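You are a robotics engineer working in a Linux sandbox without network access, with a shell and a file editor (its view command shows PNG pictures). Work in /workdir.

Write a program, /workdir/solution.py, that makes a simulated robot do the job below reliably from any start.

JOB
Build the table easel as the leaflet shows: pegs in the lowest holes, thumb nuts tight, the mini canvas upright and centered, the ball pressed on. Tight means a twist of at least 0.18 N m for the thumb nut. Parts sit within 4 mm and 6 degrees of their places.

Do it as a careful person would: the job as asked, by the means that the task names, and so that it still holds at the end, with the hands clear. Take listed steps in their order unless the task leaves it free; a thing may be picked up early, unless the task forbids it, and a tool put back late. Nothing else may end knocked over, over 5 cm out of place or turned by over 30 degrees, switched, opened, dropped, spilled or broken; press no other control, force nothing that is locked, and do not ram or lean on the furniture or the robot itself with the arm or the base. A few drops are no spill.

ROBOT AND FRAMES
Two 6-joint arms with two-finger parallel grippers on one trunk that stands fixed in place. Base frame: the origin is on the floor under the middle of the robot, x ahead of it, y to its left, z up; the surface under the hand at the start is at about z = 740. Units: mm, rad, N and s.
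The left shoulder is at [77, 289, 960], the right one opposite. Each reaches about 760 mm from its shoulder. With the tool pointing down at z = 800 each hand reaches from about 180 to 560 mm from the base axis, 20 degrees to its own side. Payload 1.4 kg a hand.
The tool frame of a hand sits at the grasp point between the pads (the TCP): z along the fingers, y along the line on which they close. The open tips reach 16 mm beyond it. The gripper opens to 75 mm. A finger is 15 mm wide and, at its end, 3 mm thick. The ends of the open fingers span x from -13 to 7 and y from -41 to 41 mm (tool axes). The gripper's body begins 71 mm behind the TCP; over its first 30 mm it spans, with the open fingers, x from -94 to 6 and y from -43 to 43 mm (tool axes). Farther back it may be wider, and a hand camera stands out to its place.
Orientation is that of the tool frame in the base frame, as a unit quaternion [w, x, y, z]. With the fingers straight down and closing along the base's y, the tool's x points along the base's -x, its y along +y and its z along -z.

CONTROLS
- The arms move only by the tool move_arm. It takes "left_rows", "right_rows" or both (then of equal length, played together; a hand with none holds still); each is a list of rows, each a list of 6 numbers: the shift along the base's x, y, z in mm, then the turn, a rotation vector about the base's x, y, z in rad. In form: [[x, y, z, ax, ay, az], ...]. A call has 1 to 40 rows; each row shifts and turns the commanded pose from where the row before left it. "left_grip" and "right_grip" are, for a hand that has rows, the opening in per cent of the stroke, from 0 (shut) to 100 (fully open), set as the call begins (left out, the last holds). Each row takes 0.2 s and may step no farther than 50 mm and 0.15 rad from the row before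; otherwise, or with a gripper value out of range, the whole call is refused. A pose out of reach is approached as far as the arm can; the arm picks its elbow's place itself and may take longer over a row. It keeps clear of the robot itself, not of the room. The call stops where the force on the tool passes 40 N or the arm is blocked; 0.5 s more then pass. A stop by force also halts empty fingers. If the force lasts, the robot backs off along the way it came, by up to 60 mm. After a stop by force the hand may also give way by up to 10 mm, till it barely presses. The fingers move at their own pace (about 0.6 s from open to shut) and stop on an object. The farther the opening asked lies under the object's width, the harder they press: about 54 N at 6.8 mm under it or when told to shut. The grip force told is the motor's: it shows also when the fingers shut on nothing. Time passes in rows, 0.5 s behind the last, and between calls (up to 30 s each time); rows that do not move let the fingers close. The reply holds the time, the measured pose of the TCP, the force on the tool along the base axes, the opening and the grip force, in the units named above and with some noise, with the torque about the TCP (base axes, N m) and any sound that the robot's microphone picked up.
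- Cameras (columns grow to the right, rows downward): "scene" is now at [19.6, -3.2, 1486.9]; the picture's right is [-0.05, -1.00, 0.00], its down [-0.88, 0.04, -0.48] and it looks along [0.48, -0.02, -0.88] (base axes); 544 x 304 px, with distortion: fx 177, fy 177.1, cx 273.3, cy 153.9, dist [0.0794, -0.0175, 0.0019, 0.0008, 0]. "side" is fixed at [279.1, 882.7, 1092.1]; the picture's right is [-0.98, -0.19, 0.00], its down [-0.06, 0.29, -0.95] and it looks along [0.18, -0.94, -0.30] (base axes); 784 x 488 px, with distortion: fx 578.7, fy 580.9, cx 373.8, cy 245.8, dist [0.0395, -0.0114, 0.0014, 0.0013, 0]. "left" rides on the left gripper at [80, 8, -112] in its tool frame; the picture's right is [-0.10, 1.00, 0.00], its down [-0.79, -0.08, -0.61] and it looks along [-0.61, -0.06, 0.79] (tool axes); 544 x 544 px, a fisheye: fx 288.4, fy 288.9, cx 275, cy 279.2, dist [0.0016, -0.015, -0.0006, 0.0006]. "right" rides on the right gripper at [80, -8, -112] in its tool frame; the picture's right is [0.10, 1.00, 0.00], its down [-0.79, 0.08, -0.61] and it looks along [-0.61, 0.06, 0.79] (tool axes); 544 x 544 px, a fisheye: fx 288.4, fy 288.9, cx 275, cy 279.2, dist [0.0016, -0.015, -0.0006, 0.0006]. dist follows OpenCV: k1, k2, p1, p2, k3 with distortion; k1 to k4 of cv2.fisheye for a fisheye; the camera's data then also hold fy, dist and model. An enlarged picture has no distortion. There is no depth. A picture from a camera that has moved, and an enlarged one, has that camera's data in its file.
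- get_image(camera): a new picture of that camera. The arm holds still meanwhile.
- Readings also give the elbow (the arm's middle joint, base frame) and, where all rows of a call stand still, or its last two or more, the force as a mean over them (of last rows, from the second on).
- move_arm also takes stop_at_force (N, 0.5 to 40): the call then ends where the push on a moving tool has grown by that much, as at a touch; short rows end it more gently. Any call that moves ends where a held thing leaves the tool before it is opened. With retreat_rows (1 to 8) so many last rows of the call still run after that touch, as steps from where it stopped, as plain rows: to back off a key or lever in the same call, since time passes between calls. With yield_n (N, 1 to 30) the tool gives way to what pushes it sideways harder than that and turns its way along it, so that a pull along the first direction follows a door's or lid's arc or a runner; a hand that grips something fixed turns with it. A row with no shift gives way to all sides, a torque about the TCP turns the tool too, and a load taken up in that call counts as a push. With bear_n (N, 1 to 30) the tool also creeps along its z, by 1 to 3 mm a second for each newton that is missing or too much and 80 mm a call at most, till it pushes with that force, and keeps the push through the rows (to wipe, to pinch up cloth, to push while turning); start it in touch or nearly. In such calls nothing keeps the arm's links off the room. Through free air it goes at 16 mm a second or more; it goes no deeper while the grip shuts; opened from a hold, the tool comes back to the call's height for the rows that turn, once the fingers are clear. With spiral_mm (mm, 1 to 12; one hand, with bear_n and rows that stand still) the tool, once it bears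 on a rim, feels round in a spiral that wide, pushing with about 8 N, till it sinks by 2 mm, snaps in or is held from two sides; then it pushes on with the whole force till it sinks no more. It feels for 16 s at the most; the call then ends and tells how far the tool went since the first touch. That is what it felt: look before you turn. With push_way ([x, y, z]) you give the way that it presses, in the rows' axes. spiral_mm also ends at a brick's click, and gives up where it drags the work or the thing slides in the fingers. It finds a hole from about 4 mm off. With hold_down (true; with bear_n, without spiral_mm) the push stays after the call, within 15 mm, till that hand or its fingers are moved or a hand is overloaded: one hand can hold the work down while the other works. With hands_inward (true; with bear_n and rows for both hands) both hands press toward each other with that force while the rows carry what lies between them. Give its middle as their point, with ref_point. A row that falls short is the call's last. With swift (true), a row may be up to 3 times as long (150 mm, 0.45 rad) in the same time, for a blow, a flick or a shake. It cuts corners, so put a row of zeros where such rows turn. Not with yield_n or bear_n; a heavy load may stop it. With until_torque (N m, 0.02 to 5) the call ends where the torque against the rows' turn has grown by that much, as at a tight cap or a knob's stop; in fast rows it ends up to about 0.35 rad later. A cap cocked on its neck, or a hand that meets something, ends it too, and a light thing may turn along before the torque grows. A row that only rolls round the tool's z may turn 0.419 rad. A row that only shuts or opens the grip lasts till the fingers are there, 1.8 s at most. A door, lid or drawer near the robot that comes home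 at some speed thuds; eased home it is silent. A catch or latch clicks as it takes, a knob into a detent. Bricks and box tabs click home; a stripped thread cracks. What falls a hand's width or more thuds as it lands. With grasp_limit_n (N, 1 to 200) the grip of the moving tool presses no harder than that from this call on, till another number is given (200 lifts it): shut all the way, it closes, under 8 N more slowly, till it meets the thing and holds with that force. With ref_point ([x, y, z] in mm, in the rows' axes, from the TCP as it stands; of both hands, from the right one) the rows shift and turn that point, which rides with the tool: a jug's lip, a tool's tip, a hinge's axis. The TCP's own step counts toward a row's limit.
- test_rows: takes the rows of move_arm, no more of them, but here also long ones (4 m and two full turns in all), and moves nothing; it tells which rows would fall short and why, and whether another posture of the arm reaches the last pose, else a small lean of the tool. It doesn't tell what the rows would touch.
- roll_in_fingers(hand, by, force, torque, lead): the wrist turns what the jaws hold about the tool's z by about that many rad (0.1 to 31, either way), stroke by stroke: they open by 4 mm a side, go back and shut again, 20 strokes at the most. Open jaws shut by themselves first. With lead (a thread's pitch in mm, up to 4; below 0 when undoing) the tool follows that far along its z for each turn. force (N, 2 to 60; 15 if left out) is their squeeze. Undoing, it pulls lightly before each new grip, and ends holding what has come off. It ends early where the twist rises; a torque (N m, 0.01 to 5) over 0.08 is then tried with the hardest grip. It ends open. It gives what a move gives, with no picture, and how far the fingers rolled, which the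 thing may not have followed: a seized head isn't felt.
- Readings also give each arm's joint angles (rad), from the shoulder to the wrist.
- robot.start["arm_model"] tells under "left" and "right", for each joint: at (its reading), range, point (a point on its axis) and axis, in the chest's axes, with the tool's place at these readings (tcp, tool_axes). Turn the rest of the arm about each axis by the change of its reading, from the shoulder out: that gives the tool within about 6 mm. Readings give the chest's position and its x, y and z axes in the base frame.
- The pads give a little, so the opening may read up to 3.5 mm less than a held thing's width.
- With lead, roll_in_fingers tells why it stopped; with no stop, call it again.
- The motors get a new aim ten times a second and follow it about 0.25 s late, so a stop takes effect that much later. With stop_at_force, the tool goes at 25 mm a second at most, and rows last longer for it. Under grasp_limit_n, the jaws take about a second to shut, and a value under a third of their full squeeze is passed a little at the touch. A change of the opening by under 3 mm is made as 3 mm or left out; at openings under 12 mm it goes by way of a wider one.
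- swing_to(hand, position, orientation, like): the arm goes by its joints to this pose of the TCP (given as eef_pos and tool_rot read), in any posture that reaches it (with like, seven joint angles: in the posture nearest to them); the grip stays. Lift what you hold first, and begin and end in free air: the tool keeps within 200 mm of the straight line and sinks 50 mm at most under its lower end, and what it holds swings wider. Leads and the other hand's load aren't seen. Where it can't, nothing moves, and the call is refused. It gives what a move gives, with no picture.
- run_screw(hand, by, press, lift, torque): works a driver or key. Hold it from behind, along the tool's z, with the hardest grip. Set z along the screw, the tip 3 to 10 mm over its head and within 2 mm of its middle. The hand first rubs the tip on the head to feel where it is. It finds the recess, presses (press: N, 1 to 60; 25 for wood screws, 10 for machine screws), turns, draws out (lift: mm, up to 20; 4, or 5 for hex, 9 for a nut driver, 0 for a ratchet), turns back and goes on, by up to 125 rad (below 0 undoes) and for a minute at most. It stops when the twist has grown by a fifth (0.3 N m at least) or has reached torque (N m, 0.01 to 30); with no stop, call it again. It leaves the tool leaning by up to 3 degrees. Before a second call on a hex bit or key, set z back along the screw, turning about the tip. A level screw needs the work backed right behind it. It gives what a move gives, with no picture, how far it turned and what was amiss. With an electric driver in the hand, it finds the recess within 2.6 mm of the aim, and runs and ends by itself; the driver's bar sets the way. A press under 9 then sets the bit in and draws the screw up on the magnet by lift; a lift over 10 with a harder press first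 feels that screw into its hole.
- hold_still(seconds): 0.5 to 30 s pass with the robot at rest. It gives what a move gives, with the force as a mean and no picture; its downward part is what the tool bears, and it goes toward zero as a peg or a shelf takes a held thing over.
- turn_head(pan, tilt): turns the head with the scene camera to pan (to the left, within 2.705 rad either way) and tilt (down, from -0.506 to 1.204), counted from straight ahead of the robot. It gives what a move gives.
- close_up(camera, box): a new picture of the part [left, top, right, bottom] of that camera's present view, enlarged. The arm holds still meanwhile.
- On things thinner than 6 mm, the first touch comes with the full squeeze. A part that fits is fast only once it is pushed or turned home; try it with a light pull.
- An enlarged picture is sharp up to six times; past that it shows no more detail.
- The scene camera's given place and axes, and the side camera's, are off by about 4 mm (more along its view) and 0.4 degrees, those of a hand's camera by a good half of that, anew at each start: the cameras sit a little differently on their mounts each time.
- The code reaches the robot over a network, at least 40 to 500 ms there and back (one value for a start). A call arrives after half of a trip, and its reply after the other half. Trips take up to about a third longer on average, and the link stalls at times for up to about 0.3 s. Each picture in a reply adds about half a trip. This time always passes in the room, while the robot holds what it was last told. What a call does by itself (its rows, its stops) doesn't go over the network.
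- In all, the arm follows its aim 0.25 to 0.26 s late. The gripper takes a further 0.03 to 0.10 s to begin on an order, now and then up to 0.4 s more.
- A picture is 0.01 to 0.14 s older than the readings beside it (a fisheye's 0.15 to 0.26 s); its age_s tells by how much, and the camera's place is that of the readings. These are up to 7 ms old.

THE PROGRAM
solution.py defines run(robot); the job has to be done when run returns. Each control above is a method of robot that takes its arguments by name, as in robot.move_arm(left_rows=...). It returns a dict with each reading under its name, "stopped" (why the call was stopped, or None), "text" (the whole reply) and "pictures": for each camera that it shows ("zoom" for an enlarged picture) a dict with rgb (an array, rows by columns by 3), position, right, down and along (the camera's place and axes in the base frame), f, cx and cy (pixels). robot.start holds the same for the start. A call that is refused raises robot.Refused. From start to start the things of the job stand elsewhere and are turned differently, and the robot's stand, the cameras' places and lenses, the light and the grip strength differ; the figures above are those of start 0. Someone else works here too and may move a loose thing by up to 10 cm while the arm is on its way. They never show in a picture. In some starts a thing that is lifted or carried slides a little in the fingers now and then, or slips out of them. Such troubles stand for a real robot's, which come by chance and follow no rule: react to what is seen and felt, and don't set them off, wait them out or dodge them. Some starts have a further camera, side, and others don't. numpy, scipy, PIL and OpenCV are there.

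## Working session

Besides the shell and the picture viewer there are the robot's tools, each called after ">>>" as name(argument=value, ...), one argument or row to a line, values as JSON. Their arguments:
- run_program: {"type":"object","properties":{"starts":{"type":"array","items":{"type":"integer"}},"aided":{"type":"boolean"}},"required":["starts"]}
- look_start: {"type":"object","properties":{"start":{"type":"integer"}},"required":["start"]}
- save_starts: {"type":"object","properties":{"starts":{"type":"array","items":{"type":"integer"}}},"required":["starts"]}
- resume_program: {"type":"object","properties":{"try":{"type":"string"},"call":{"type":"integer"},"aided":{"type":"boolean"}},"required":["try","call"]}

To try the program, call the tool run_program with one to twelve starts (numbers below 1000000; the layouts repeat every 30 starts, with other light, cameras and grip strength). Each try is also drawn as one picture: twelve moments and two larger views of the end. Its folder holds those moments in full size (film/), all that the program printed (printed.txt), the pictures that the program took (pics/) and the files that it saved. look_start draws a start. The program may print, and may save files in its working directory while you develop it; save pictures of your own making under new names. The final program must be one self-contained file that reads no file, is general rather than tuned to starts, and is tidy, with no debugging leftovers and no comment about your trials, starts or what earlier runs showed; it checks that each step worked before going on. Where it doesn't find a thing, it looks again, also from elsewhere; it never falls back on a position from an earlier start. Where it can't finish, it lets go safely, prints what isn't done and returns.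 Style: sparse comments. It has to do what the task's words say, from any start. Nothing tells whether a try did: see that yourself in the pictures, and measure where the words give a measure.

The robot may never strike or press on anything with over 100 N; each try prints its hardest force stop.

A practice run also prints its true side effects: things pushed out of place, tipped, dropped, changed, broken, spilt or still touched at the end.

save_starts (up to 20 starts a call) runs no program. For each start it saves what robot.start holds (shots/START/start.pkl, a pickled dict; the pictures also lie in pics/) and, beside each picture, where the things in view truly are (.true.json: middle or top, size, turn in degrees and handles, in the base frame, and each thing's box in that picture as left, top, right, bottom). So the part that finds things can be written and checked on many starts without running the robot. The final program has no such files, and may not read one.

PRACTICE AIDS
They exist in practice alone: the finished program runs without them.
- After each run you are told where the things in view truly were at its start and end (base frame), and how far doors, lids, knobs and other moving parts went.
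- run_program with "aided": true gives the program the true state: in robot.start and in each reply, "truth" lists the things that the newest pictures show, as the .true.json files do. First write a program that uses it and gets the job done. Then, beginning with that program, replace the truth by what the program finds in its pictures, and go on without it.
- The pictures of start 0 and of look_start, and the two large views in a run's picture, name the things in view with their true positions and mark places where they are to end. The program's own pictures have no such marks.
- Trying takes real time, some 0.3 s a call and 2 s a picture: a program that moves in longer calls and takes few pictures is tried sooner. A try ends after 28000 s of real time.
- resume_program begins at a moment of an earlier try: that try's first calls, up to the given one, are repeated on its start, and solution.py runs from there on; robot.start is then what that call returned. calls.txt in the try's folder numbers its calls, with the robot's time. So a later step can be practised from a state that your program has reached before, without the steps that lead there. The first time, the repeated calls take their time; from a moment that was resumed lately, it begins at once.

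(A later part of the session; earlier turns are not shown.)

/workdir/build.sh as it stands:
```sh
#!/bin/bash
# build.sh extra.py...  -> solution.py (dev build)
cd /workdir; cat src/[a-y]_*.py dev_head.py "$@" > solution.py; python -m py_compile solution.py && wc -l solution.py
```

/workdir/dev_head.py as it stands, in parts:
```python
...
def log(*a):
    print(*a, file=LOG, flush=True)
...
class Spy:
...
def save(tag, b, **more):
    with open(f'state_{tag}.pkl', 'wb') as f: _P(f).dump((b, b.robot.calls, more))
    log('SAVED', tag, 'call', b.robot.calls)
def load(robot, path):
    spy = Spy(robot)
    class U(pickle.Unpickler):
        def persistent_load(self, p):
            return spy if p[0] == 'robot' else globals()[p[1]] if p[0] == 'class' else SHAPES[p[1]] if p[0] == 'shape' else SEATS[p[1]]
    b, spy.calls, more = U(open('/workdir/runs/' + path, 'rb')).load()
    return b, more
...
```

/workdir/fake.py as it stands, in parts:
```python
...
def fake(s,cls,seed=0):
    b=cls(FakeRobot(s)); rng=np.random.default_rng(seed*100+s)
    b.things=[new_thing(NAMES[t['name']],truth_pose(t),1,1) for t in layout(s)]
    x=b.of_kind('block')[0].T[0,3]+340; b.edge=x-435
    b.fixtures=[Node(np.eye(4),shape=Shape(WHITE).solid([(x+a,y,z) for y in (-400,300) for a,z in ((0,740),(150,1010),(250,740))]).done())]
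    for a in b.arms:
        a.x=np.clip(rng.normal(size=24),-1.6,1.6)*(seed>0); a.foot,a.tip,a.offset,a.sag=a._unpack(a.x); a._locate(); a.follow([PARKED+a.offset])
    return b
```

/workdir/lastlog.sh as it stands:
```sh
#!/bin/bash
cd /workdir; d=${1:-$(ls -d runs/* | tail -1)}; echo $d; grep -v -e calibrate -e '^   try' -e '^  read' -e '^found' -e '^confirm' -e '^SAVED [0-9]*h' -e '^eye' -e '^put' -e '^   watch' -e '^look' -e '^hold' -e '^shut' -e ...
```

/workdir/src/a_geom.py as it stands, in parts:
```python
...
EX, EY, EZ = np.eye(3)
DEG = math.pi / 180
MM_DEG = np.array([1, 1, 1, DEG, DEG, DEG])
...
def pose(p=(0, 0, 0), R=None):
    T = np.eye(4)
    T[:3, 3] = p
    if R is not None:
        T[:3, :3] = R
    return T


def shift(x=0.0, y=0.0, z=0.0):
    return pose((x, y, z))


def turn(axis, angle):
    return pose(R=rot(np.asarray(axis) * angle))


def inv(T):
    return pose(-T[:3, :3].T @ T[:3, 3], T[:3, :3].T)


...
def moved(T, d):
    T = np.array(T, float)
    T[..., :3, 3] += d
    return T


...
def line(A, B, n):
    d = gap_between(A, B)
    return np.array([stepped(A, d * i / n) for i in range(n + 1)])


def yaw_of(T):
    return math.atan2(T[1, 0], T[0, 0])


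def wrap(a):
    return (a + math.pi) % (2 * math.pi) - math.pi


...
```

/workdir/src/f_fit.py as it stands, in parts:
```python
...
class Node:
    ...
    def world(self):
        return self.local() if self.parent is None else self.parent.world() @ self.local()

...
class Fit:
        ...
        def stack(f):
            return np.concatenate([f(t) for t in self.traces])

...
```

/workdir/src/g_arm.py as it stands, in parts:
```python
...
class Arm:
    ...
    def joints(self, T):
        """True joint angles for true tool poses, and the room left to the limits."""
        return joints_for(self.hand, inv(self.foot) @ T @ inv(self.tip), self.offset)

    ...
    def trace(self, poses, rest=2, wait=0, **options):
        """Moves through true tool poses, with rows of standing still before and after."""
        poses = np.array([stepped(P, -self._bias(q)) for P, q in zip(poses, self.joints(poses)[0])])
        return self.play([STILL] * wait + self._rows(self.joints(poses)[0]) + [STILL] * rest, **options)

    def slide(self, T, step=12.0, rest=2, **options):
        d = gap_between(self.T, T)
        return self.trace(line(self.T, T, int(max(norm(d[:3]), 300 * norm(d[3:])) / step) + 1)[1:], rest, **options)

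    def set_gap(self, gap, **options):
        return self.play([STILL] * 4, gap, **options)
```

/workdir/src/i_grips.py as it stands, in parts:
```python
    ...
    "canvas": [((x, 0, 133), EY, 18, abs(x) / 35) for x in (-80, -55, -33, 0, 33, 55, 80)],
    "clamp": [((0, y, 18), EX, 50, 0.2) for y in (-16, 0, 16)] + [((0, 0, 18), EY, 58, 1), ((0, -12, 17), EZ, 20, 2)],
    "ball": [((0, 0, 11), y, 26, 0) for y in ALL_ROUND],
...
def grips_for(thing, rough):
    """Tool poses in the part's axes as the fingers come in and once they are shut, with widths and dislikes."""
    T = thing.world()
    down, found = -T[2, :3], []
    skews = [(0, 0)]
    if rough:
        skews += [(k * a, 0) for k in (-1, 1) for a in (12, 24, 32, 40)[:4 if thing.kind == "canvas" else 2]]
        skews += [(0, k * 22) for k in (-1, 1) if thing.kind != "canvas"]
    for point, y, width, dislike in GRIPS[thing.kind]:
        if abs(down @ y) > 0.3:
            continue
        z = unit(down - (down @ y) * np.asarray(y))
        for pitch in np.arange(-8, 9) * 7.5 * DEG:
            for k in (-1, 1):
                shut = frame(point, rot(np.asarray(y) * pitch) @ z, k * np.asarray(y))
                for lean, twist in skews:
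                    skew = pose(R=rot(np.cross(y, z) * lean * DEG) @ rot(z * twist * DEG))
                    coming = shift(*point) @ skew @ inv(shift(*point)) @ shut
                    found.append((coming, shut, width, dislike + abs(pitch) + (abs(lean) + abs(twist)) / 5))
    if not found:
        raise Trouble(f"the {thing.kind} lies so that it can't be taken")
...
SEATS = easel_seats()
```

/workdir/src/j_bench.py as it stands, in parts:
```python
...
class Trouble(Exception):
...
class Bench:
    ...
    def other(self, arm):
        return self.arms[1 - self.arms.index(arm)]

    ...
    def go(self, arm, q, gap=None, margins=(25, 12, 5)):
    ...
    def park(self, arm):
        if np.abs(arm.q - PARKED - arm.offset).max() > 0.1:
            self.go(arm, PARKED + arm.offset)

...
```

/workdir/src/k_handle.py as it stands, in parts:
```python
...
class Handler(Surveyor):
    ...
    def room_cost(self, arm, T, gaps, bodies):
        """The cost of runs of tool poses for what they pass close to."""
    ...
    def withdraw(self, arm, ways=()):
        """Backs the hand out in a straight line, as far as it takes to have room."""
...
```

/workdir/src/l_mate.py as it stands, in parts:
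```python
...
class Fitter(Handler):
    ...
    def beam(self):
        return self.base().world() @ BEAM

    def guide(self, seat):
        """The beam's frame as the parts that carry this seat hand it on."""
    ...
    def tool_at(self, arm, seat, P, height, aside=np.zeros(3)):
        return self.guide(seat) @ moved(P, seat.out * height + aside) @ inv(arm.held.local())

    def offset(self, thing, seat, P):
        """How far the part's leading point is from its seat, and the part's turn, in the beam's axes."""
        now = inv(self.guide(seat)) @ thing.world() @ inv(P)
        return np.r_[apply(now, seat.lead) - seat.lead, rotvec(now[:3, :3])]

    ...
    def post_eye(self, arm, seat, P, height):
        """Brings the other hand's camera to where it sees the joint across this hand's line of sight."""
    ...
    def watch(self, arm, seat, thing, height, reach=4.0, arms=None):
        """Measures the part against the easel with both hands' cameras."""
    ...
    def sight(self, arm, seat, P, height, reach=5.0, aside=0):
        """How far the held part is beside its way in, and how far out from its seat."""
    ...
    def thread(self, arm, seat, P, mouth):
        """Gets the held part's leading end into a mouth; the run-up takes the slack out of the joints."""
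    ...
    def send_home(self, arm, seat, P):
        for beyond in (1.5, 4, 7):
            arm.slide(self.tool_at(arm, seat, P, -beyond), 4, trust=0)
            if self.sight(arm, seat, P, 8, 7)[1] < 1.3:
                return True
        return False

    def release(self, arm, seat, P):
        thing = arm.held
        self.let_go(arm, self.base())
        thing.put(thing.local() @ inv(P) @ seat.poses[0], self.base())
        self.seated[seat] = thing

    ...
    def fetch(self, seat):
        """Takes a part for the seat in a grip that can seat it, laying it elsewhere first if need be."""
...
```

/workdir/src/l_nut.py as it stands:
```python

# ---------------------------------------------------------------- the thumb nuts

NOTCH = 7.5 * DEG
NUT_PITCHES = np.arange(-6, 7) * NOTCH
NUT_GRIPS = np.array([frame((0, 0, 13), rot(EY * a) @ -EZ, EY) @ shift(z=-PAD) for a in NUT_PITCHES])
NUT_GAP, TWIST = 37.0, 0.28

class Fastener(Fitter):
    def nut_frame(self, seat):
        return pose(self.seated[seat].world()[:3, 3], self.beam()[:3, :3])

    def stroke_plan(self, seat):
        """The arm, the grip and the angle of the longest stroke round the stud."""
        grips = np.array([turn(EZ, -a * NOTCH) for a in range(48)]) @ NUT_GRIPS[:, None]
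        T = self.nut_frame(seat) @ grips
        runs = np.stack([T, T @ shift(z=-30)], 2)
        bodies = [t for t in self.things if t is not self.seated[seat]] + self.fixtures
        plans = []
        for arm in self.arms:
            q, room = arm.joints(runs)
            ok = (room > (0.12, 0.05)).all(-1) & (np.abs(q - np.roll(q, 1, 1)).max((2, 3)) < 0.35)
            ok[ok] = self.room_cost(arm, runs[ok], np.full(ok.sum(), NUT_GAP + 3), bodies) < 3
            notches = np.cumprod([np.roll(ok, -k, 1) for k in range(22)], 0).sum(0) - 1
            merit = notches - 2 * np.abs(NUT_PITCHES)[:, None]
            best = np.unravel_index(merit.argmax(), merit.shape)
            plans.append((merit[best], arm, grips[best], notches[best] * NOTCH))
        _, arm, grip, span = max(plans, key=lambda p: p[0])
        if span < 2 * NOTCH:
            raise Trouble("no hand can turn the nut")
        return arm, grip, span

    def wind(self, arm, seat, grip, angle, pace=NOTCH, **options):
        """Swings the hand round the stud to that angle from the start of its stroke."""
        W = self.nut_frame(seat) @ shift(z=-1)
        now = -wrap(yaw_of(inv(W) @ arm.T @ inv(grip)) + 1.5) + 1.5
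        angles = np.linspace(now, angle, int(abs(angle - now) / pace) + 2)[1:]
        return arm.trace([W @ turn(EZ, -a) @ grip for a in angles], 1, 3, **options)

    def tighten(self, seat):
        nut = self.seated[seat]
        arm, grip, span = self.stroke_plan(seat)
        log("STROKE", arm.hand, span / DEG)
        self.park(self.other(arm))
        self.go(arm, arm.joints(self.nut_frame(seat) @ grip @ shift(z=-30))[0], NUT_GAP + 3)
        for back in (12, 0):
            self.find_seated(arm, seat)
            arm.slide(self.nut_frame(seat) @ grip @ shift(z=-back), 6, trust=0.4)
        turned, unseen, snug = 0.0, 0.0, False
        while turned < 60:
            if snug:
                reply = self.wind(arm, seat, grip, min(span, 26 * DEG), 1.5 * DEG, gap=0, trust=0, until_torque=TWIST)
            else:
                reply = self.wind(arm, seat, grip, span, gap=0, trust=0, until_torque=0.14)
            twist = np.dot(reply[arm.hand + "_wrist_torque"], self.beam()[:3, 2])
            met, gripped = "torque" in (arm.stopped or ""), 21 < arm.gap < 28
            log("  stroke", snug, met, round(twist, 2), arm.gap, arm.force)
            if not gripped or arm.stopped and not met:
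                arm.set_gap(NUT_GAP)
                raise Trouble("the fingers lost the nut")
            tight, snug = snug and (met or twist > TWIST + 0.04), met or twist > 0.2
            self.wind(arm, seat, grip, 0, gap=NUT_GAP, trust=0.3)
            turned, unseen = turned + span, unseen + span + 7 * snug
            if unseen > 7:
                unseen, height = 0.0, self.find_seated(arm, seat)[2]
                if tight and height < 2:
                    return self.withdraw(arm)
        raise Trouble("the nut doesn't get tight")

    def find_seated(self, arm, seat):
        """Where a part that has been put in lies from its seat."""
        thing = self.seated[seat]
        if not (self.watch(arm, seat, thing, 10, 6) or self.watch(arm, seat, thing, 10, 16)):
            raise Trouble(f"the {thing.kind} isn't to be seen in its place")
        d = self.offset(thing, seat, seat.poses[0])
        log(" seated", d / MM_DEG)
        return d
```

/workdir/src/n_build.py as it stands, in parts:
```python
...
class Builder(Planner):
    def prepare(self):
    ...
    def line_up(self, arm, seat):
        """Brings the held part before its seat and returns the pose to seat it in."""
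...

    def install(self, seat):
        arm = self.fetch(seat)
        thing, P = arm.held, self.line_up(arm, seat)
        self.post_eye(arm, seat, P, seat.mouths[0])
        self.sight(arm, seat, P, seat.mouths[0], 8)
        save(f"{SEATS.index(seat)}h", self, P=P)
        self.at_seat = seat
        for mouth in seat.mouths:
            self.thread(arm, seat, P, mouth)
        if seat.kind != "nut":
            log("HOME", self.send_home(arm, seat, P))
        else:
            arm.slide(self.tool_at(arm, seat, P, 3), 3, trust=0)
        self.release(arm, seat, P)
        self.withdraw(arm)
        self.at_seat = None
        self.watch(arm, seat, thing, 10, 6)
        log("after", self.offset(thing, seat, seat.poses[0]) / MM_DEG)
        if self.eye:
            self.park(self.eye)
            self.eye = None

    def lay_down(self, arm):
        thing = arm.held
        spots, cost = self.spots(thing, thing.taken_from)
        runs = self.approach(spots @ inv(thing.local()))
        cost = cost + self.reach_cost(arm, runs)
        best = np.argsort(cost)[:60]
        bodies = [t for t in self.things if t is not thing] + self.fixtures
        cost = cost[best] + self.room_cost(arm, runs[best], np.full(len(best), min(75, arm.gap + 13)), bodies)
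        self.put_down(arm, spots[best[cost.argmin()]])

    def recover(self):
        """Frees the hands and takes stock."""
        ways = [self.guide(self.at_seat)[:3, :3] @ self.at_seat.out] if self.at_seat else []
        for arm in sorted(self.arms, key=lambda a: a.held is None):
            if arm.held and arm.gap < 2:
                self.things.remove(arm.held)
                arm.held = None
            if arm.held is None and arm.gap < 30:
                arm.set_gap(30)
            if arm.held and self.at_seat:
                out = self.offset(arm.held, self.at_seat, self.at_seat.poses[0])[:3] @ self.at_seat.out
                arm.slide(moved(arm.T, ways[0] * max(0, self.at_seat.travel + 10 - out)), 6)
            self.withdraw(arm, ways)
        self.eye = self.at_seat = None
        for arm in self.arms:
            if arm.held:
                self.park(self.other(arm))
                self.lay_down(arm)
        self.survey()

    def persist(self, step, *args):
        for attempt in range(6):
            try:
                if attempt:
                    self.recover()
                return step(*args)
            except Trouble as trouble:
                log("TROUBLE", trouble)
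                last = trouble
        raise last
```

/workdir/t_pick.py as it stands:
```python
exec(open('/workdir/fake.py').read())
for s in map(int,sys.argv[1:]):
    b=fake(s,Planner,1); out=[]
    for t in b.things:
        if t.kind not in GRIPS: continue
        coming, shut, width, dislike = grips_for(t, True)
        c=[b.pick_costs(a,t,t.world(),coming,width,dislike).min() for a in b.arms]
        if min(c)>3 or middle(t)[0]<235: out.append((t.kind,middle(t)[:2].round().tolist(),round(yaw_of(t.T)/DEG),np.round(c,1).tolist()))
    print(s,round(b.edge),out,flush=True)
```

```bash
cd /workdir && python - <<'EOF'
p='src/i_grips.py'; s=open(p).read()
s=s.replace('''    skews = [(0, 0)]
    if rough:
''','''    skews, pitches = [(0, 0)], np.arange(-8, 9) * 7.5
    if rough:
        pitches = np.r_[pitches, np.outer((-1, 1), (41, 47.5, 50, 55)).ravel()]
''')
s=s.replace("for pitch in np.arange(-8, 9) * 7.5 * DEG:","for pitch in pitches * DEG:")
s=s.replace('''[((0, y, 18), EX, 50, 0.2) for y in (-16, 0, 16)] + [((0, 0, 18), EY, 58, 1), ((0, -12, 17), EZ, 20, 2)],''','''[((0, y, 19), EX, 50, (y / 24) ** 2) for y in (-23, -12, 0, 12, 23)]
    + [((x, 0, 19), EY, 58, 1 + abs(x) / 18) for x in (-18, 0, 18)] + [((0, -12, 17), EZ, 20, 2)],''')
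open(p,'w').write(s)

p='src/l_nut.py'; s=open(p).read()
s=s.replace("the thumb nuts\n","the thumb nuts and the ball\n")
a=s.index("class Fastener"); 
s=s[:a]+'''class Fastener(Fitter):
    def knob_frame(self, seat):
        return pose(self.seated[seat].world()[:3, 3], self.beam()[:3, :3])

    def stroke_plan(self, seat, wanted):
        """The arm, the grip and the angle of the longest stroke round a knob's axis, up to the notches wanted."""
        grips = np.array([turn(EZ, -a * NOTCH) for a in range(48)]) @ KNOB_GRIPS[:, None]
        T = self.knob_frame(seat) @ grips
        runs = np.stack([T, T @ shift(z=-30)], 2)
        bodies = [t for t in self.things if t is not self.seated[seat]] + self.fixtures
        plans = []
        for arm in self.arms:
            q, room = arm.joints(runs)
            ok = (room > (0.12, 0.05)).all(-1) & (np.abs(q - np.roll(q, 1, 1)).max((2, 3)) < 0.35)
            ok[ok] = self.room_cost(arm, runs[ok], np.full(ok.sum(), KNOB_GAP + 3), bodies) < 3
            notches = np.cumprod([np.roll(ok, -k, 1) for k in range(wanted + 1)], 0).sum(0) - 1
            merit = notches - 2 * np.abs(KNOB_PITCHES + 2 * NOTCH)[:, None] + np.clip(room[..., 0], 0, 0.5)
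            best = np.unravel_index(merit.argmax(), merit.shape)
            plans.append((merit[best], arm, grips[best], notches[best] * NOTCH))
        return max(plans, key=lambda p: p[0])[1:]

    def straddle(self, seat, wanted):
        """Sets open fingers round a knob that has been put on."""
        arm, grip, span = self.stroke_plan(seat, wanted)
        log("STROKE", arm.hand, span / DEG)
        if span < min(2, wanted - 1) * NOTCH:
            raise Trouble(f"no hand can work the {seat.kind}")
        self.park(self.other(arm))
        self.go(arm, arm.joints(self.knob_frame(seat) @ grip @ shift(z=-30))[0], KNOB_GAP + 3)
        for back in (12, 0):
            self.find_seated(arm, seat)
            arm.slide(self.knob_frame(seat) @ grip @ shift(z=-back), 6, trust=0.4)
        return arm, grip, span

    def wind(self, arm, seat, grip, angle, pace=NOTCH, **options):
        """Swings the hand round the stud to that angle from the start of its stroke."""
        W = self.knob_frame(seat) @ shift(z=-1)
        now = 1.5 - wrap(yaw_of(inv(W) @ arm.T @ inv(grip)) + 1.5)
        angles = np.linspace(now, angle, int(abs(angle - now) / pace) + 2)[1:]
        return arm.trace([W @ turn(EZ, -a) @ grip for a in angles], 1, 3, **options)

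    def tighten(self, seat):
        """Runs the nut down in long strokes, then makes it tight in a slow one that stops at the twist."""
        arm, grip, span = self.straddle(seat, 21)
        turned, unseen, snug = 0.0, 0.0, False
        while turned < 60:
            angle, pace, stop = (min(span, 26 * DEG), 1.5 * DEG, TWIST) if snug else (span, NOTCH, TWIST / 2)
            reply = self.wind(arm, seat, grip, angle, pace, gap=0, trust=0, until_torque=stop)
            twist = np.dot(reply[arm.hand + "_wrist_torque"], self.beam()[:3, 2])
            met, gripped = "torque" in (arm.stopped or ""), 21 < arm.gap < 28
            log("  stroke", snug, met, round(twist, 2), arm.gap, arm.force)
            if not gripped or arm.stopped and not met:
                raise Trouble("the fingers lost the nut")
            tight, snug = snug and (met or twist > TWIST + 0.04), met or twist > 0.2
            self.wind(arm, seat, grip, 0, gap=KNOB_GAP, trust=0.3)
            turned, unseen = turned + angle, unseen + angle
            if unseen > 7 or snug:
                unseen, height = 0.0, self.find_seated(arm, seat)[2]
                if tight and height < 2.2:
                    return self.withdraw(arm)
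        raise Trouble("the nut doesn't get tight")

    def press(self, seat):
        """Pushes the ball till it snaps on, keeping the hand on the mast's line as the arm bends."""
        arm = self.straddle(seat, 1)[0]
        for most in (18, 26, 33):
            arm.set_gap(0)
            T, way, depth, snapped = arm.T, self.guide(seat)[:3, 2], 0, False
            while 21 < arm.gap < 28 and depth < 50 and not (snapped or arm.stopped or arm.force @ way > most):
                depth += 2
                snapped = "snap" in arm.trace([moved(T, -way * depth)], trust=0.8, pushing=way)["text"]
                log("  press", depth, arm.force, snapped)
            if not arm.stopped:
                arm.trace(line(moved(T, -way * depth), moved(T, -way), 5), trust=0)
            arm.set_gap(KNOB_GAP)
            if snapped:
                return self.withdraw(arm)
            self.find_seated(arm, seat)
            arm.slide(T, 3, trust=1)
        raise Trouble("the ball doesn't snap on")
'''
s=s.replace("NUT_PITCHES","KNOB_PITCHES").replace("NUT_GRIPS","KNOB_GRIPS").replace("NUT_GAP","KNOB_GAP")
open(p,'w').write(s)

p='src/l_mate.py'; s=open(p).read()
s=s.replace('''    def release(self, arm, seat, P):''','''    def find_seated(self, arm, seat):
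        """How a part that has been put in lies from its seat."""
        thing = self.seated[seat]
        if not (self.watch(arm, seat, thing, 10, 6) or self.watch(arm, seat, thing, 10, 16)):
            raise Trouble(f"the {thing.kind} isn't to be seen in its place")
        d = self.offset(thing, seat, seat.poses[0])
        log(" seated", d / MM_DEG)
        return d

    def release(self, arm, seat, P):''')
open(p,'w').write(s)

p='src/n_build.py'; s=open(p).read()
old=s[s.index('    def install(self'):s.index('    def lay_down(self')]
new='''    def insert(self, seat):
        arm = self.fetch(seat)
        P = self.line_up(arm, seat)
        self.post_eye(arm, seat, P, seat.mouths[0])
        self.sight(arm, seat, P, seat.mouths[0], 8)
        save(f"{SEATS.index(seat)}h", self, P=P)
        self.at_seat = seat
        for mouth in seat.mouths:
            self.thread(arm, seat, P, mouth)
        if seat.kind in ("nut", "ball"):
            arm.slide(self.tool_at(arm, seat, P, 3 if seat.kind == "nut" else 0), 3, trust=0)
        else:
            log("HOME", self.send_home(arm, seat, P))
        self.release(arm, seat, P)
        self.withdraw(arm)
        self.at_seat = None
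        self.find_seated(arm, seat)
        if self.eye:
            self.park(self.eye)
            self.eye = None

    def install(self, seat):
        if seat not in self.seated:
            self.insert(seat)
        if seat.kind == "nut":
            self.tighten(seat)
        if seat.kind == "ball":
            self.press(seat)

'''
s=s.replace(old,new)
s=s.replace('''            if arm.held is None and arm.gap < 30:
                arm.set_gap(30)''','''            if arm.held is None and arm.gap < KNOB_GAP - 2:
                arm.set_gap(KNOB_GAP)''')
s=s.replace('''            except Trouble as trouble:
                log("TROUBLE", trouble)''','''            except (Trouble, ValueError, self.robot.Refused) as trouble:
                log("TROUBLE", trouble, "" if isinstance(trouble, Trouble) else traceback.format_exc())
                save(f"t{self.robot.calls}", self)''')
open(p,'w').write(s)
EOF
cat > x10.py <<'EOF'
def job(b, first):
    t0 = time.time()
    if first < -1:
        b.prepare(); save('p', b)
    if first < 0:
        b.persist(b.make_site); save('0', b)
    for n in range(max(first, 0), 12):
        b.persist(b.install, SEATS[n]); save(f'{n + 1}', b)
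        log('CLOCK', round(time.time() - t0), round(time.process_time()))
    for a in b.arms: b.park(a)
EOF
cat > xall.py <<'EOF'
def run(robot):
    job(Builder(Spy(robot)), -2)
EOF
python t_pick.py 1 13 8 6 16; ./build.sh x10.py xall.py
```

```text
1 315 [('canvas', [738.0, 366.0], -99, [10.7, 1000.0]), ('clamp', [723.0, 56.0], -112, [1000.0, 1000.0]), ('ball', [729.0, -206.0], -16, [1000.0, 5.9])]
13 265 [('peg', [685.0, -170.0], -130, [1000.0, 6.9]), ('canvas', [709.0, 358.0], -102, [6.4, 1000.0]), ('nut', [707.0, -331.0], -30, [1000.0, 1000.0])]
8 165 [('peg', [188.0, 57.0], 15, [4.4, 4.4])]
6 315 [('canvas', [614.0, 456.0], -71, [4.8, 1000.0])]
16 265 [('peg', [681.0, -245.0], -162, [1000.0, 5.3]), ('canvas', [685.0, 443.0], -89, [7.6, 1000.0])]
2311 solution.py
```

```bash
cd /workdir && python - <<'EOF'
import cv2,glob,json,numpy as np
ims=[]
for s in (1,13):
    im=cv2.imread(f'shots/{s}/pics/000_scene.png')[20:200,120:440]; ims.append(cv2.resize(im,None,fx=2.2,fy=2.2,interpolation=cv2.INTER_CUBIC))
    print([ (t['name'],t['centre'],t['size'],t['yaw']) for t in json.load(open(f'shots/{s}/pics/000_scene.true.json'))['things'] if 'leaf' in t['name']])
cv2.imwrite('/tmp/t.jpg',np.hstack(ims))
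EOF
```

```text
[]
[]
```

View /tmp/t.jpg

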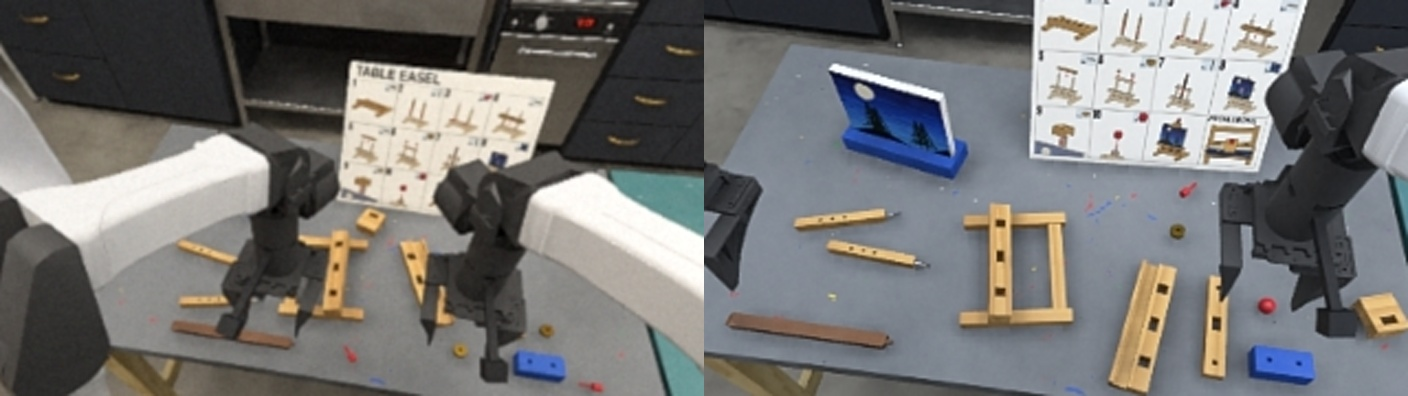

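```bash
cd /workdir && sed -i 's/shape=Shape(WHITE).solid(\[(x+a,y,z)/shape=Shape(WHITE).solid([(x+40+a,y,z)/' fake.py && python t_pick.py 1 13
```

```text
1 315 [('canvas', [738.0, 366.0], -99, [10.7, 1000.0]), ('clamp', [723.0, 56.0], -112, [1000.0, 1000.0]), ('ball', [729.0, -206.0], -16, [1000.0, 5.9])]
13 265 [('peg', [685.0, -170.0], -130, [1000.0, 6.3]), ('canvas', [709.0, 358.0], -102, [6.4, 1000.0])]
```

>>> run_program(
  starts=[1,8],
)

```text
start 1: the program crashed; ended at 1927 s after 961 calls; force stops 0; side effects: none; picture: runs/029_start1/film.png
truly, at the start (base frame, mm): easel base middle [551.0, 133.0, 764.0], turned 5.0 degrees; easel upright middle [566.0, 399.0, 748.0], turned -11.0 degrees; ledge peg middle [392.0, -389.0, 747.0], turned -2.0 degrees; easel upright middle [451.0, 337.0, 748.0], turned 12.0 degrees; ledge peg middle [378.0, 53.0, 747.0], turned -51.0 degrees; canvas ledge middle [574.0, -83.0, 750.0], turned 20.0 degrees; cross rail middle [549.0, -243.0, 748.0], turned 17.0 degrees; easel mast middle [378.0, 291.0, 746.0], turned 0.0 degrees; mini canvas middle [738.0, 366.0, 821.0], turned -99.0 degrees; canvas clamp middle [723.0, 56.0, 753.0], turned -112.0 degrees; thumb nut middle [494.0, -326.0, 747.0], turned -168.0 degrees; thumb nut middle [420.0, -159.0, 747.0], turned 130.0 degrees; mast ball middle [729.0, -206.0, 751.0], turned -16.0 degrees; peg holder middle [410.0, -300.0, 755.0], turned -90.0 degrees
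truly, at the end (base frame, mm): easel base middle [408.0, -80.0, 764.0], turned 81.0 degrees; easel upright middle [429.0, -18.0, 848.0], turned 79.0 degrees; ledge peg middle [420.0, -147.0, 803.0], turned 107.0 degrees; easel upright middle [409.0, -145.0, 848.0], turned 79.0 degrees; ledge peg middle [441.0, -19.0, 803.0], turned 78.0 degrees; canvas ledge middle [438.0, -85.0, 821.0], turned 81.0 degrees; cross rail middle [407.0, -79.0, 916.0], turned 81.0 degrees; easel mast middle [411.0, -80.0, 887.0], turned 81.0 degrees; mini canvas middle [762.0, 368.0, 821.0], turned -99.0 degrees; canvas clamp middle [723.0, 56.0, 753.0], turned -112.0 degrees; thumb nut middle [395.0, -143.0, 931.0], turned 21.0 degrees; thumb nut middle [415.0, -15.0, 931.0], turned 35.0 degrees; mast ball middle [729.0, -206.0, 751.0], turned -16.0 degrees; peg holder middle [410.0, -300.0, 755.0], turned -90.0 degrees; wine charm box middle [430.0, -740.0, 753.0], turned -82.0 degrees
Traceback (most recent call last):
  File "solution.py", line 2311, in run
    job(Builder(Spy(robot)), -2)
    ~~~^^^^^^^^^^^^^^^^^^^^^^^^^
  File "solution.py", line 2307, in job
    b.persist(b.install, SEATS[n]); save(f'{n + 1}', b)
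    ~~~~~~~~~^^^^^^^^^^^^^^^^^^^^^
  File "solution.py", line 2232, in persist
    raise last
  File "solution.py", line 2227, in persist
    return step(*args)
  File "solution.py", line 2186, in install
    self.insert(seat)
    ~~~~~~~~~~~^^^^^^
  File "solution.py", line 2164, in insert
    arm = self.fetch(seat)
  File "solution.py", line 1894, in fetch
    plan, thing = min(((self.direct_plan(seat, t), t) for t in loose), key=lambda p: p[0].cost)
                  ~~~^^^^^^^^^^^^^^^^^^^^^^^^^^^^^^^^^^^^^^^^^^^^^^^^^^^^^^^^^^^^^^^^^^^^^^^^^^
  File "solution.py", line 1894, in <genexpr>
    plan, thing = min(((self.direct_plan(seat, t), t) for t in loose), key=lambda p: p[0].cost)
                        ~~~~~~~~~~~~~~~~^^^^^^^^^
  File "solution.py", line 1867, in direct_plan
    for arm, coming, shut, width, cost, goals in self.grip_table(seat, thing, seat.kind == "canvas"):
                                                 ~~~~~~~~~~~~~~~^^^^^^^^^^^^^^^^^^^^^^^^^^^^^^^^^^^^
  File "solution.py", line 1858, in grip_table
    coming, shut, width, dislike = grips_for(thing, rough)
                                   ~~~~~~~~~^^^^^^^^^^^^^^
  File "solution.py", line 1014, in grips_for
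    raise Trouble(f"the {thing.kind} lies so that it can't be taken")
<run_path>.Trouble: the canvas lies so that it can't be taken

start 8: the program crashed; ended at 1004 s after 571 calls; force stops 0; side effects: kit easel peg1 is still touched; picture: runs/029_start8/film.png
truly, at the start (base frame, mm): easel base middle [336.0, 140.0, 764.0], turned -171.0 degrees; easel upright middle [283.0, 445.0, 748.0], turned -1.0 degrees; ledge peg middle [188.0, 57.0, 747.0], turned 15.0 degrees; easel upright middle [360.0, 410.0, 748.0], turned -24.0 degrees; ledge peg middle [397.0, -271.0, 747.0], turned -88.0 degrees; canvas ledge middle [347.0, -32.0, 750.0], turned 173.0 degrees; cross rail middle [285.0, -159.0, 748.0], turned -6.0 degrees; easel mast middle [236.0, 415.0, 746.0], turned -4.0 degrees; mini canvas middle [582.0, 366.0, 821.0], turned -84.0 degrees; canvas clamp middle [517.0, -300.0, 753.0], turned 179.0 degrees; thumb nut middle [581.0, -156.0, 747.0], turned 120.0 degrees; thumb nut middle [315.0, -395.0, 747.0], turned 10.0 degrees; mast ball middle [516.0, 10.0, 751.0], turned 67.0 degrees; peg holder middle [260.0, -250.0, 755.0], turned -90.0 degrees; canvas holder middle [583.0, 366.0, 755.0], turned -84.0 degrees; leaflet middle [735.0, -76.0, 873.0], turned -94.0 degrees
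truly, at the end (base frame, mm): easel base middle [330.0, -1.0, 764.0], turned 151.0 degrees; easel upright middle [391.0, -25.0, 848.0], turned -29.0 degrees; ledge peg middle [188.0, 57.0, 747.0], turned 15.0 degrees; easel upright middle [278.0, 39.0, 848.0], turned -29.0 degrees; ledge peg middle [416.0, 20.0, 821.0], turned -16.0 degrees; canvas ledge middle [422.0, 388.0, 750.0], turned -108.0 degrees; cross rail middle [285.0, -159.0, 748.0], turned -6.0 degrees; easel mast middle [236.0, 415.0, 746.0], turned -4.0 degrees; mini canvas middle [582.0, 366.0, 821.0], turned -84.0 degrees; canvas clamp middle [517.0, -300.0, 753.0], turned 179.0 degrees; thumb nut middle [581.0, -156.0, 747.0], turned 120.0 degrees; thumb nut middle [315.0, -395.0, 747.0], turned 10.0 degrees; mast ball middle [516.0, 10.0, 751.0], turned 67.0 degrees; leaflet middle [735.0, -76.0, 873.0], turned -94.0 degrees; peg holder middle [260.0, -250.0, 755.0], turned -90.0 degrees; canvas holder middle [583.0, 366.0, 755.0], turned -84.0 degrees
Traceback (most recent call last):
  File "solution.py", line 2311, in run
    job(Builder(Spy(robot)), -2)
    ~~~^^^^^^^^^^^^^^^^^^^^^^^^^
  File "solution.py", line 2307, in job
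    b.persist(b.install, SEATS[n]); save(f'{n + 1}', b)
    ~~~~~~~~~^^^^^^^^^^^^^^^^^^^^^
  File "solution.py", line 2232, in persist
    raise last
  File "solution.py", line 2227, in persist
    return step(*args)
  File "solution.py", line 2186, in install
    self.insert(seat)
    ~~~~~~~~~~~^^^^^^
  File "solution.py", line 2171, in insert
    self.thread(arm, seat, P, mouth)
    ~~~~~~~~~~~^^^^^^^^^^^^^^^^^^^^^
  File "solution.py", line 1832, in thread
    raise Trouble(f"the {arm.held.kind} doesn't go in")
<run_path>.Trouble: the peg doesn't go in
```

```bash
cd /workdir; for d in $(ls -d runs/* | tail -2); do ./lastlog.sh $d | grep -v -e sight -e "stroke False False" -e "  press" -e "line up" -e SAVED -e "torque grew" -e "^head" | cut -c1-120; done
```

```text
runs/029_start1
SITE [ 415. -100.  740.] 90.0 33.97295487971735
TROUBLE zero-size array to reduction operation minimum which has no identity Traceback (most recent call last):
  File "solution.py", line 2227, in persist
    return step(*args)
  File "solution.py", line 2110, in make_site
    self.clear_away(thing)
    ~~~~~~~~~~~~~~~^^^^^^^
  File "solution.py", line 2096, in clear_away
    self.carry(thing, self.transfer_plan(thing, spots[best], cost[best]))
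                      ~~~~~~~~~~~~~~~~~~^^^^^^^^^^^^^^^^^^^^^^^^^^^^^^^^
  File "solution.py", line 1681, in transfer_plan
    here = self.pick_costs(arm, thing, thing.world(), coming, width, dislike + there.min(0)) - there.min(0)
                                                                               ~~~~~~~~~^^^
    return umr_minimum(a, axis, None, out, keepdims, initial, where)
ValueError: zero-size array to reduction operation minimum which has no identity

TROUBLE zero-size array to reduction operation minimum which has no identity Traceback (most recent call last):
  File "solution.py", line 2227, in persist
    return step(*args)
  File "solution.py", line 2110, in make_site
    self.clear_away(thing)
    ~~~~~~~~~~~~~~~^^^^^^^
  File "solution.py", line 2096, in clear_away
    self.carry(thing, self.transfer_plan(thing, spots[best], cost[best]))
                      ~~~~~~~~~~~~~~~~~~^^^^^^^^^^^^^^^^^^^^^^^^^^^^^^^^
  File "solution.py", line 1681, in transfer_plan
    here = self.pick_costs(arm, thing, thing.world(), coming, width, dislike + there.min(0)) - there.min(0)
                                                                               ~~~~~~~~~^^^
    return umr_minimum(a, axis, None, out, keepdims, initial, where)
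ValueError: zero-size array to reduction operation minimum which has no identity

TROUBLE zero-size array to reduction operation minimum which has no identity Traceback (most recent call last):
  File "solution.py", line 2227, in persist
    return step(*args)
  File "solution.py", line 2110, in make_site
    self.clear_away(thing)
    ~~~~~~~~~~~~~~~^^^^^^^
  File "solution.py", line 2096, in clear_away
    self.carry(thing, self.transfer_plan(thing, spots[best], cost[best]))
                      ~~~~~~~~~~~~~~~~~~^^^^^^^^^^^^^^^^^^^^^^^^^^^^^^^^
  File "solution.py", line 1681, in transfer_plan
    here = self.pick_costs(arm, thing, thing.world(), coming, width, dislike + there.min(0)) - there.min(0)
                                                                               ~~~~~~~~~^^^
    return umr_minimum(a, axis, None, out, keepdims, initial, where)
ValueError: zero-size array to reduction operation minimum which has no identity

BASE ('right', np.float64(2.9560901040592027))
DIRECT upright left 1.2 [[0.0, -1.0, 0.0, 0.0], [-0.13, 0.0, 0.99, -10.65], [-0.99, -0.0, -0.13, 96.4]]
w1TROUBLE the upright isn't where it was 
DIRECT upright left 1.2 [[0.0, -1.0, 0.0, 0.0], [-0.13, 0.0, 0.99, -10.65], [-0.99, -0.0, -0.13, 96.4]]
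MISS
HOME True
w11 seated [-0.15 -0.22  0.95 -1.28 -0.22 -0.26]
CLOCK 212 30
DIRECT upright left 1.99 [[0.0, -1.0, 0.0, 0.0], [-0.26, 0.0, 0.97, -11.01], [-0.97, -0.0, -0.26, 127.95]]
TROUBLE the upright is held badly 
DIRECT upright left 1.4 [[0.0, -1.0, 0.0, 0.0], [-0.38, 0.0, 0.92, -11.08], [-0.92, -0.0, -0.38, 76.59]]
HOME True
w18 seated [ 0.38 -0.56  0.03 -1.51  0.05 -0.34]
CLOCK 302 34
DIRECT peg right 1.49 [[0.0, 1.0, 0.0, -0.0], [0.0, -0.0, 1.0, -10.96], [1.0, 0.0, -0.0, 3.0]]
MISS
HOME True
w28 seated [-0.76 -0.26 -0.62  0.36 -0.52  2.07]
CLOCK 375 42
DIRECT peg left 1.56 [[-0.0, 1.0, 0.0, -0.0], [-0.13, -0.0, 0.99, -11.6], [0.99, -0.0, 0.13, 1.47]]
HOME True
w33 seated [-0.07 -1.43  0.83  2.27  0.36 -0.17]
CLOCK 421 46
DIRECT ledge right 3.37 [[-0.71, 0.0, 0.71, -95.66], [0.0, 1.0, 0.0, 0.0], [-0.71, 0.0, -0.71, 17.66]]
MISS
MISS
MISS
MISS
MISS
MISS
MISS
MISS
TROUBLE the ledge doesn't go in 
DIRECT ledge right 4.36 [[-0.71, 0.0, 0.71, -95.66], [0.0, 1.0, 0.0, 0.0], [-0.71, 0.0, -0.71, 17.66]]
STAGED ('left', np.float64(1.01), array([508.32, 272.32, 740.  ]))
   # 538 move_arm stopped in row 7 (left hand): the held thing left the tool; the commanded pose is now the measured one
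TROUBLE the left arm was stopped: stopped in row 7 (left hand): the held thing left the tool; the commanded pose is now 
DIRECT ledge right 4.36 [[-0.71, 0.0, 0.71, -95.66], [0.0, 1.0, 0.0, 0.0], [-0.71, 0.0, -0.71, 17.66]]
STAGED ('left', np.float64(1.14), array([496.06, 211.87, 740.  ]))
DIRECT ledge left 1.01 [[0.87, 0.0, -0.5, 4.0], [0.0, -1.0, 0.0, 0.0], [-0.5, -0.0, -0.87, 18.93]]
HOME True
w82 seated [ 0.19  0.08 -1.07  3.33  0.41 -0.12]
CLOCK 673 69
DIRECT rail right 0.83 [[-0.99, 0.0, 0.13, -1.4], [0.0, 1.0, 0.0, 0.0], [-0.13, 0.0, -0.99, 18.65]]
MISS
HOME True
w95 seated [-0.27 -0.64  1.55  0.06  0.15  0.15]
CLOCK 736 73
DIRECT nut right 2.43 [[-1.0, 0.0, 0.0, 0.0], [0.0, 1.0, 0.0, 0.0], [0.0, 0.0, -1.0, 19.0]]
w101 seated [-0.9  -0.19  8.23 -0.17  0.02  0.07]
STROKE right 157.5
w102 seated [ 3.16  1.24  8.16 -0.64  0.6  -0.33]
w103 seated [ 3.58  0.92  8.01 -0.51  0.39 -0.23]
w104 seated [ 5.77  1.51  6.53 -0.43  1.14 -0.39]
w105 seated [ 3.18  0.56  6.03 -0.6   1.13 -0.02]
w106 seated [ 3.83  0.93  4.23 -0.19  0.79 -0.25]
w107 seated [ 4.24  0.95  2.94 -0.24  0.82 -0.21]
  stroke False True -0.02 24.0 [ 0.3  0.8 -0.1]
w108 seated [ 5.19  1.12  2.39 -0.56  1.2  -0.22]
  stroke True True 0.08 24.3 [-0.5 -0.3  0.2]
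w109 seated [ 2.34  0.17  2.85 -0.26  0.72 -0.03]
  stroke True True 0.07 24.0 [-1.8 -1.  -0.7]
w110 seated [ 3.58  0.38  2.28 -0.48  0.54 -0.26]
  stroke True True 0.08 24.0 [-0.7 -0.8  0.3]
w111 seated [ 3.01  0.14  2.2  -0.44  0.26 -0.23]
CLOCK 922 83
DIRECT nut left 2.18 [[-0.86, 0.5, 0.11, -0.9], [0.5, 0.87, -0.07, 0.52], [-0.13, 0.0, -0.99, 18.93]]
w117 seated [ 0.26  0.08  8.15 -0.63 -0.25  0.2 ]
STROKE left 157.5
w118 seated [ 0.24  0.29  7.04 -0.42 -0.07 -0.16]
w119 seated [ 0.39 -0.22  6.86 -0.34 -0.13 -0.14]
w120 seated [ 0.38 -1.57  6.26  0.31 -0.02  0.59]
w122 seated [ 0.15 -0.09  4.52 -0.51 -0.1  -0.42]
w123 seated [ 0.5  -1.68  3.43  0.45  0.04  0.19]
w124 seated [ 0.15 -0.39  1.76 -0.37 -0.28 -0.3 ]
  stroke False True -0.07 25.0 [-1.9  3.   0.5]
w125 seated [ 0.39 -1.31  1.38  0.3   0.04  0.85]
  stroke True True 0.01 25.0 [-0.2 -0.7  1.1]
w126 seated [ 0.53 -2.14  1.03  0.63  0.24  0.09]
CLOCK 1114 92
DIRECT mast left 2.54 [[0.0, -1.0, 0.0, 0.0], [-0.13, 0.0, 0.99, -12.65], [-0.99, -0.0, -0.13, 186.66]]
HOME True
w135 seated [-0.34 -0.44  0.39 -0.33 -0.09  0.11]
CLOCK 1172 97
DIRECT canvas left 9.6 [[0.79, 0.0, -0.61, 37.87], [0.0, -1.0, 0.0, 0.0], [-0.61, -0.0, -0.79, 139.35]]
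TROUBLE the fingers missed the canvas 
TROUBLE the canvas lies so that it can't be taken 
TROUBLE the canvas lies so that it can't be taken 
TROUBLE the canvas lies so that it can't be taken 
TROUBLE the canvas lies so that it can't be taken 
TROUBLE the canvas lies so that it can't be taken 
    coming, shut, width, dislike = grips_for(thing, rough)
                                   ~~~~~~~~~^^^^^^^^^^^^^^
  File "solution.py", line 1014, in grips_for
    raise Trouble(f"the {thing.kind} lies so that it can't be taken")
<run_path>.Trouble: the canvas lies so that it can't be taken
runs/029_start8
SITE [324.5   0.  740. ] 150.0 23.796152357706436
BASE ('left', np.float64(0.0))
DIRECT upright left 0.82 [[-0.0, 1.0, 0.0, 0.0], [0.13, 0.0, 0.99, -10.65], [0.99, 0.0, -0.13, 73.4]]
MISS
MISS
HOME False
w16 seated [-0.06  0.61  9.78 -1.12 -0.53 -0.87]
CLOCK 201 30
DIRECT upright left 0.82 [[-0.0, 1.0, 0.0, 0.0], [0.13, 0.0, 0.99, -10.65], [0.99, 0.0, -0.13, 73.4]]
HOME True
w22 seated [ 0.28  0.16  0.57  0.06 -0.12 -0.21]
CLOCK 249 32
DIRECT peg right 1000.74 [[-0.0, -1.0, 0.0, -0.0], [-0.0, 0.0, 1.0, -10.96], [-1.0, 0.0, -0.0, 3.0]]
STAGED ('right', np.float64(2.36), array([ 390.68, -301.97,  747.04]))
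DIRECT peg right 1.62 [[-0.0, 1.0, 0.0, -0.0], [-0.13, -0.0, 0.99, -11.6], [0.99, -0.0, 0.13, 1.47]]
MISS
MISS
MISS
MISS
MISS
MISS
MISS
MISS
TROUBLE the peg doesn't go in 
DIRECT peg right 1.85 [[-0.0, 1.0, 0.0, -0.0], [-0.13, -0.0, 0.99, -11.6], [0.99, -0.0, 0.13, 1.47]]
w52TROUBLE the peg isn't where it was 
DIRECT peg right 4.46 [[-0.0, 1.0, 0.0, -0.0], [-0.13, -0.0, 0.99, -11.6], [0.99, -0.0, 0.13, 1.47]]
STAGED ('right', np.float64(2.59), array([ 365.72, -324.41,  747.04]))
MISS
MISS
MISS
MISS
MISS
MISS
MISS
MISS
TROUBLE the peg doesn't go in 
DIRECT peg right 1.66 [[0.0, 1.0, 0.0, -0.0], [0.0, -0.0, 1.0, -10.96], [1.0, 0.0, -0.0, 3.0]]
TROUBLE the peg is held badly 
DIRECT peg right 1.66 [[0.0, 1.0, 0.0, -0.0], [0.0, -0.0, 1.0, -10.96], [1.0, 0.0, -0.0, 3.0]]
TROUBLE the peg is held badly 
DIRECT peg right 1.66 [[0.0, 1.0, 0.0, -0.0], [0.0, -0.0, 1.0, -10.96], [1.0, 0.0, -0.0, 3.0]]
MISS
MISS
MISS
MISS
MISS
MISS
MISS
MISS
TROUBLE the peg doesn't go in 
    self.thread(arm, seat, P, mouth)
    ~~~~~~~~~~~^^^^^^^^^^^^^^^^^^^^^
  File "solution.py", line 1832, in thread
    raise Trouble(f"the {arm.held.kind} doesn't go in")
<run_path>.Trouble: the peg doesn't go in
```

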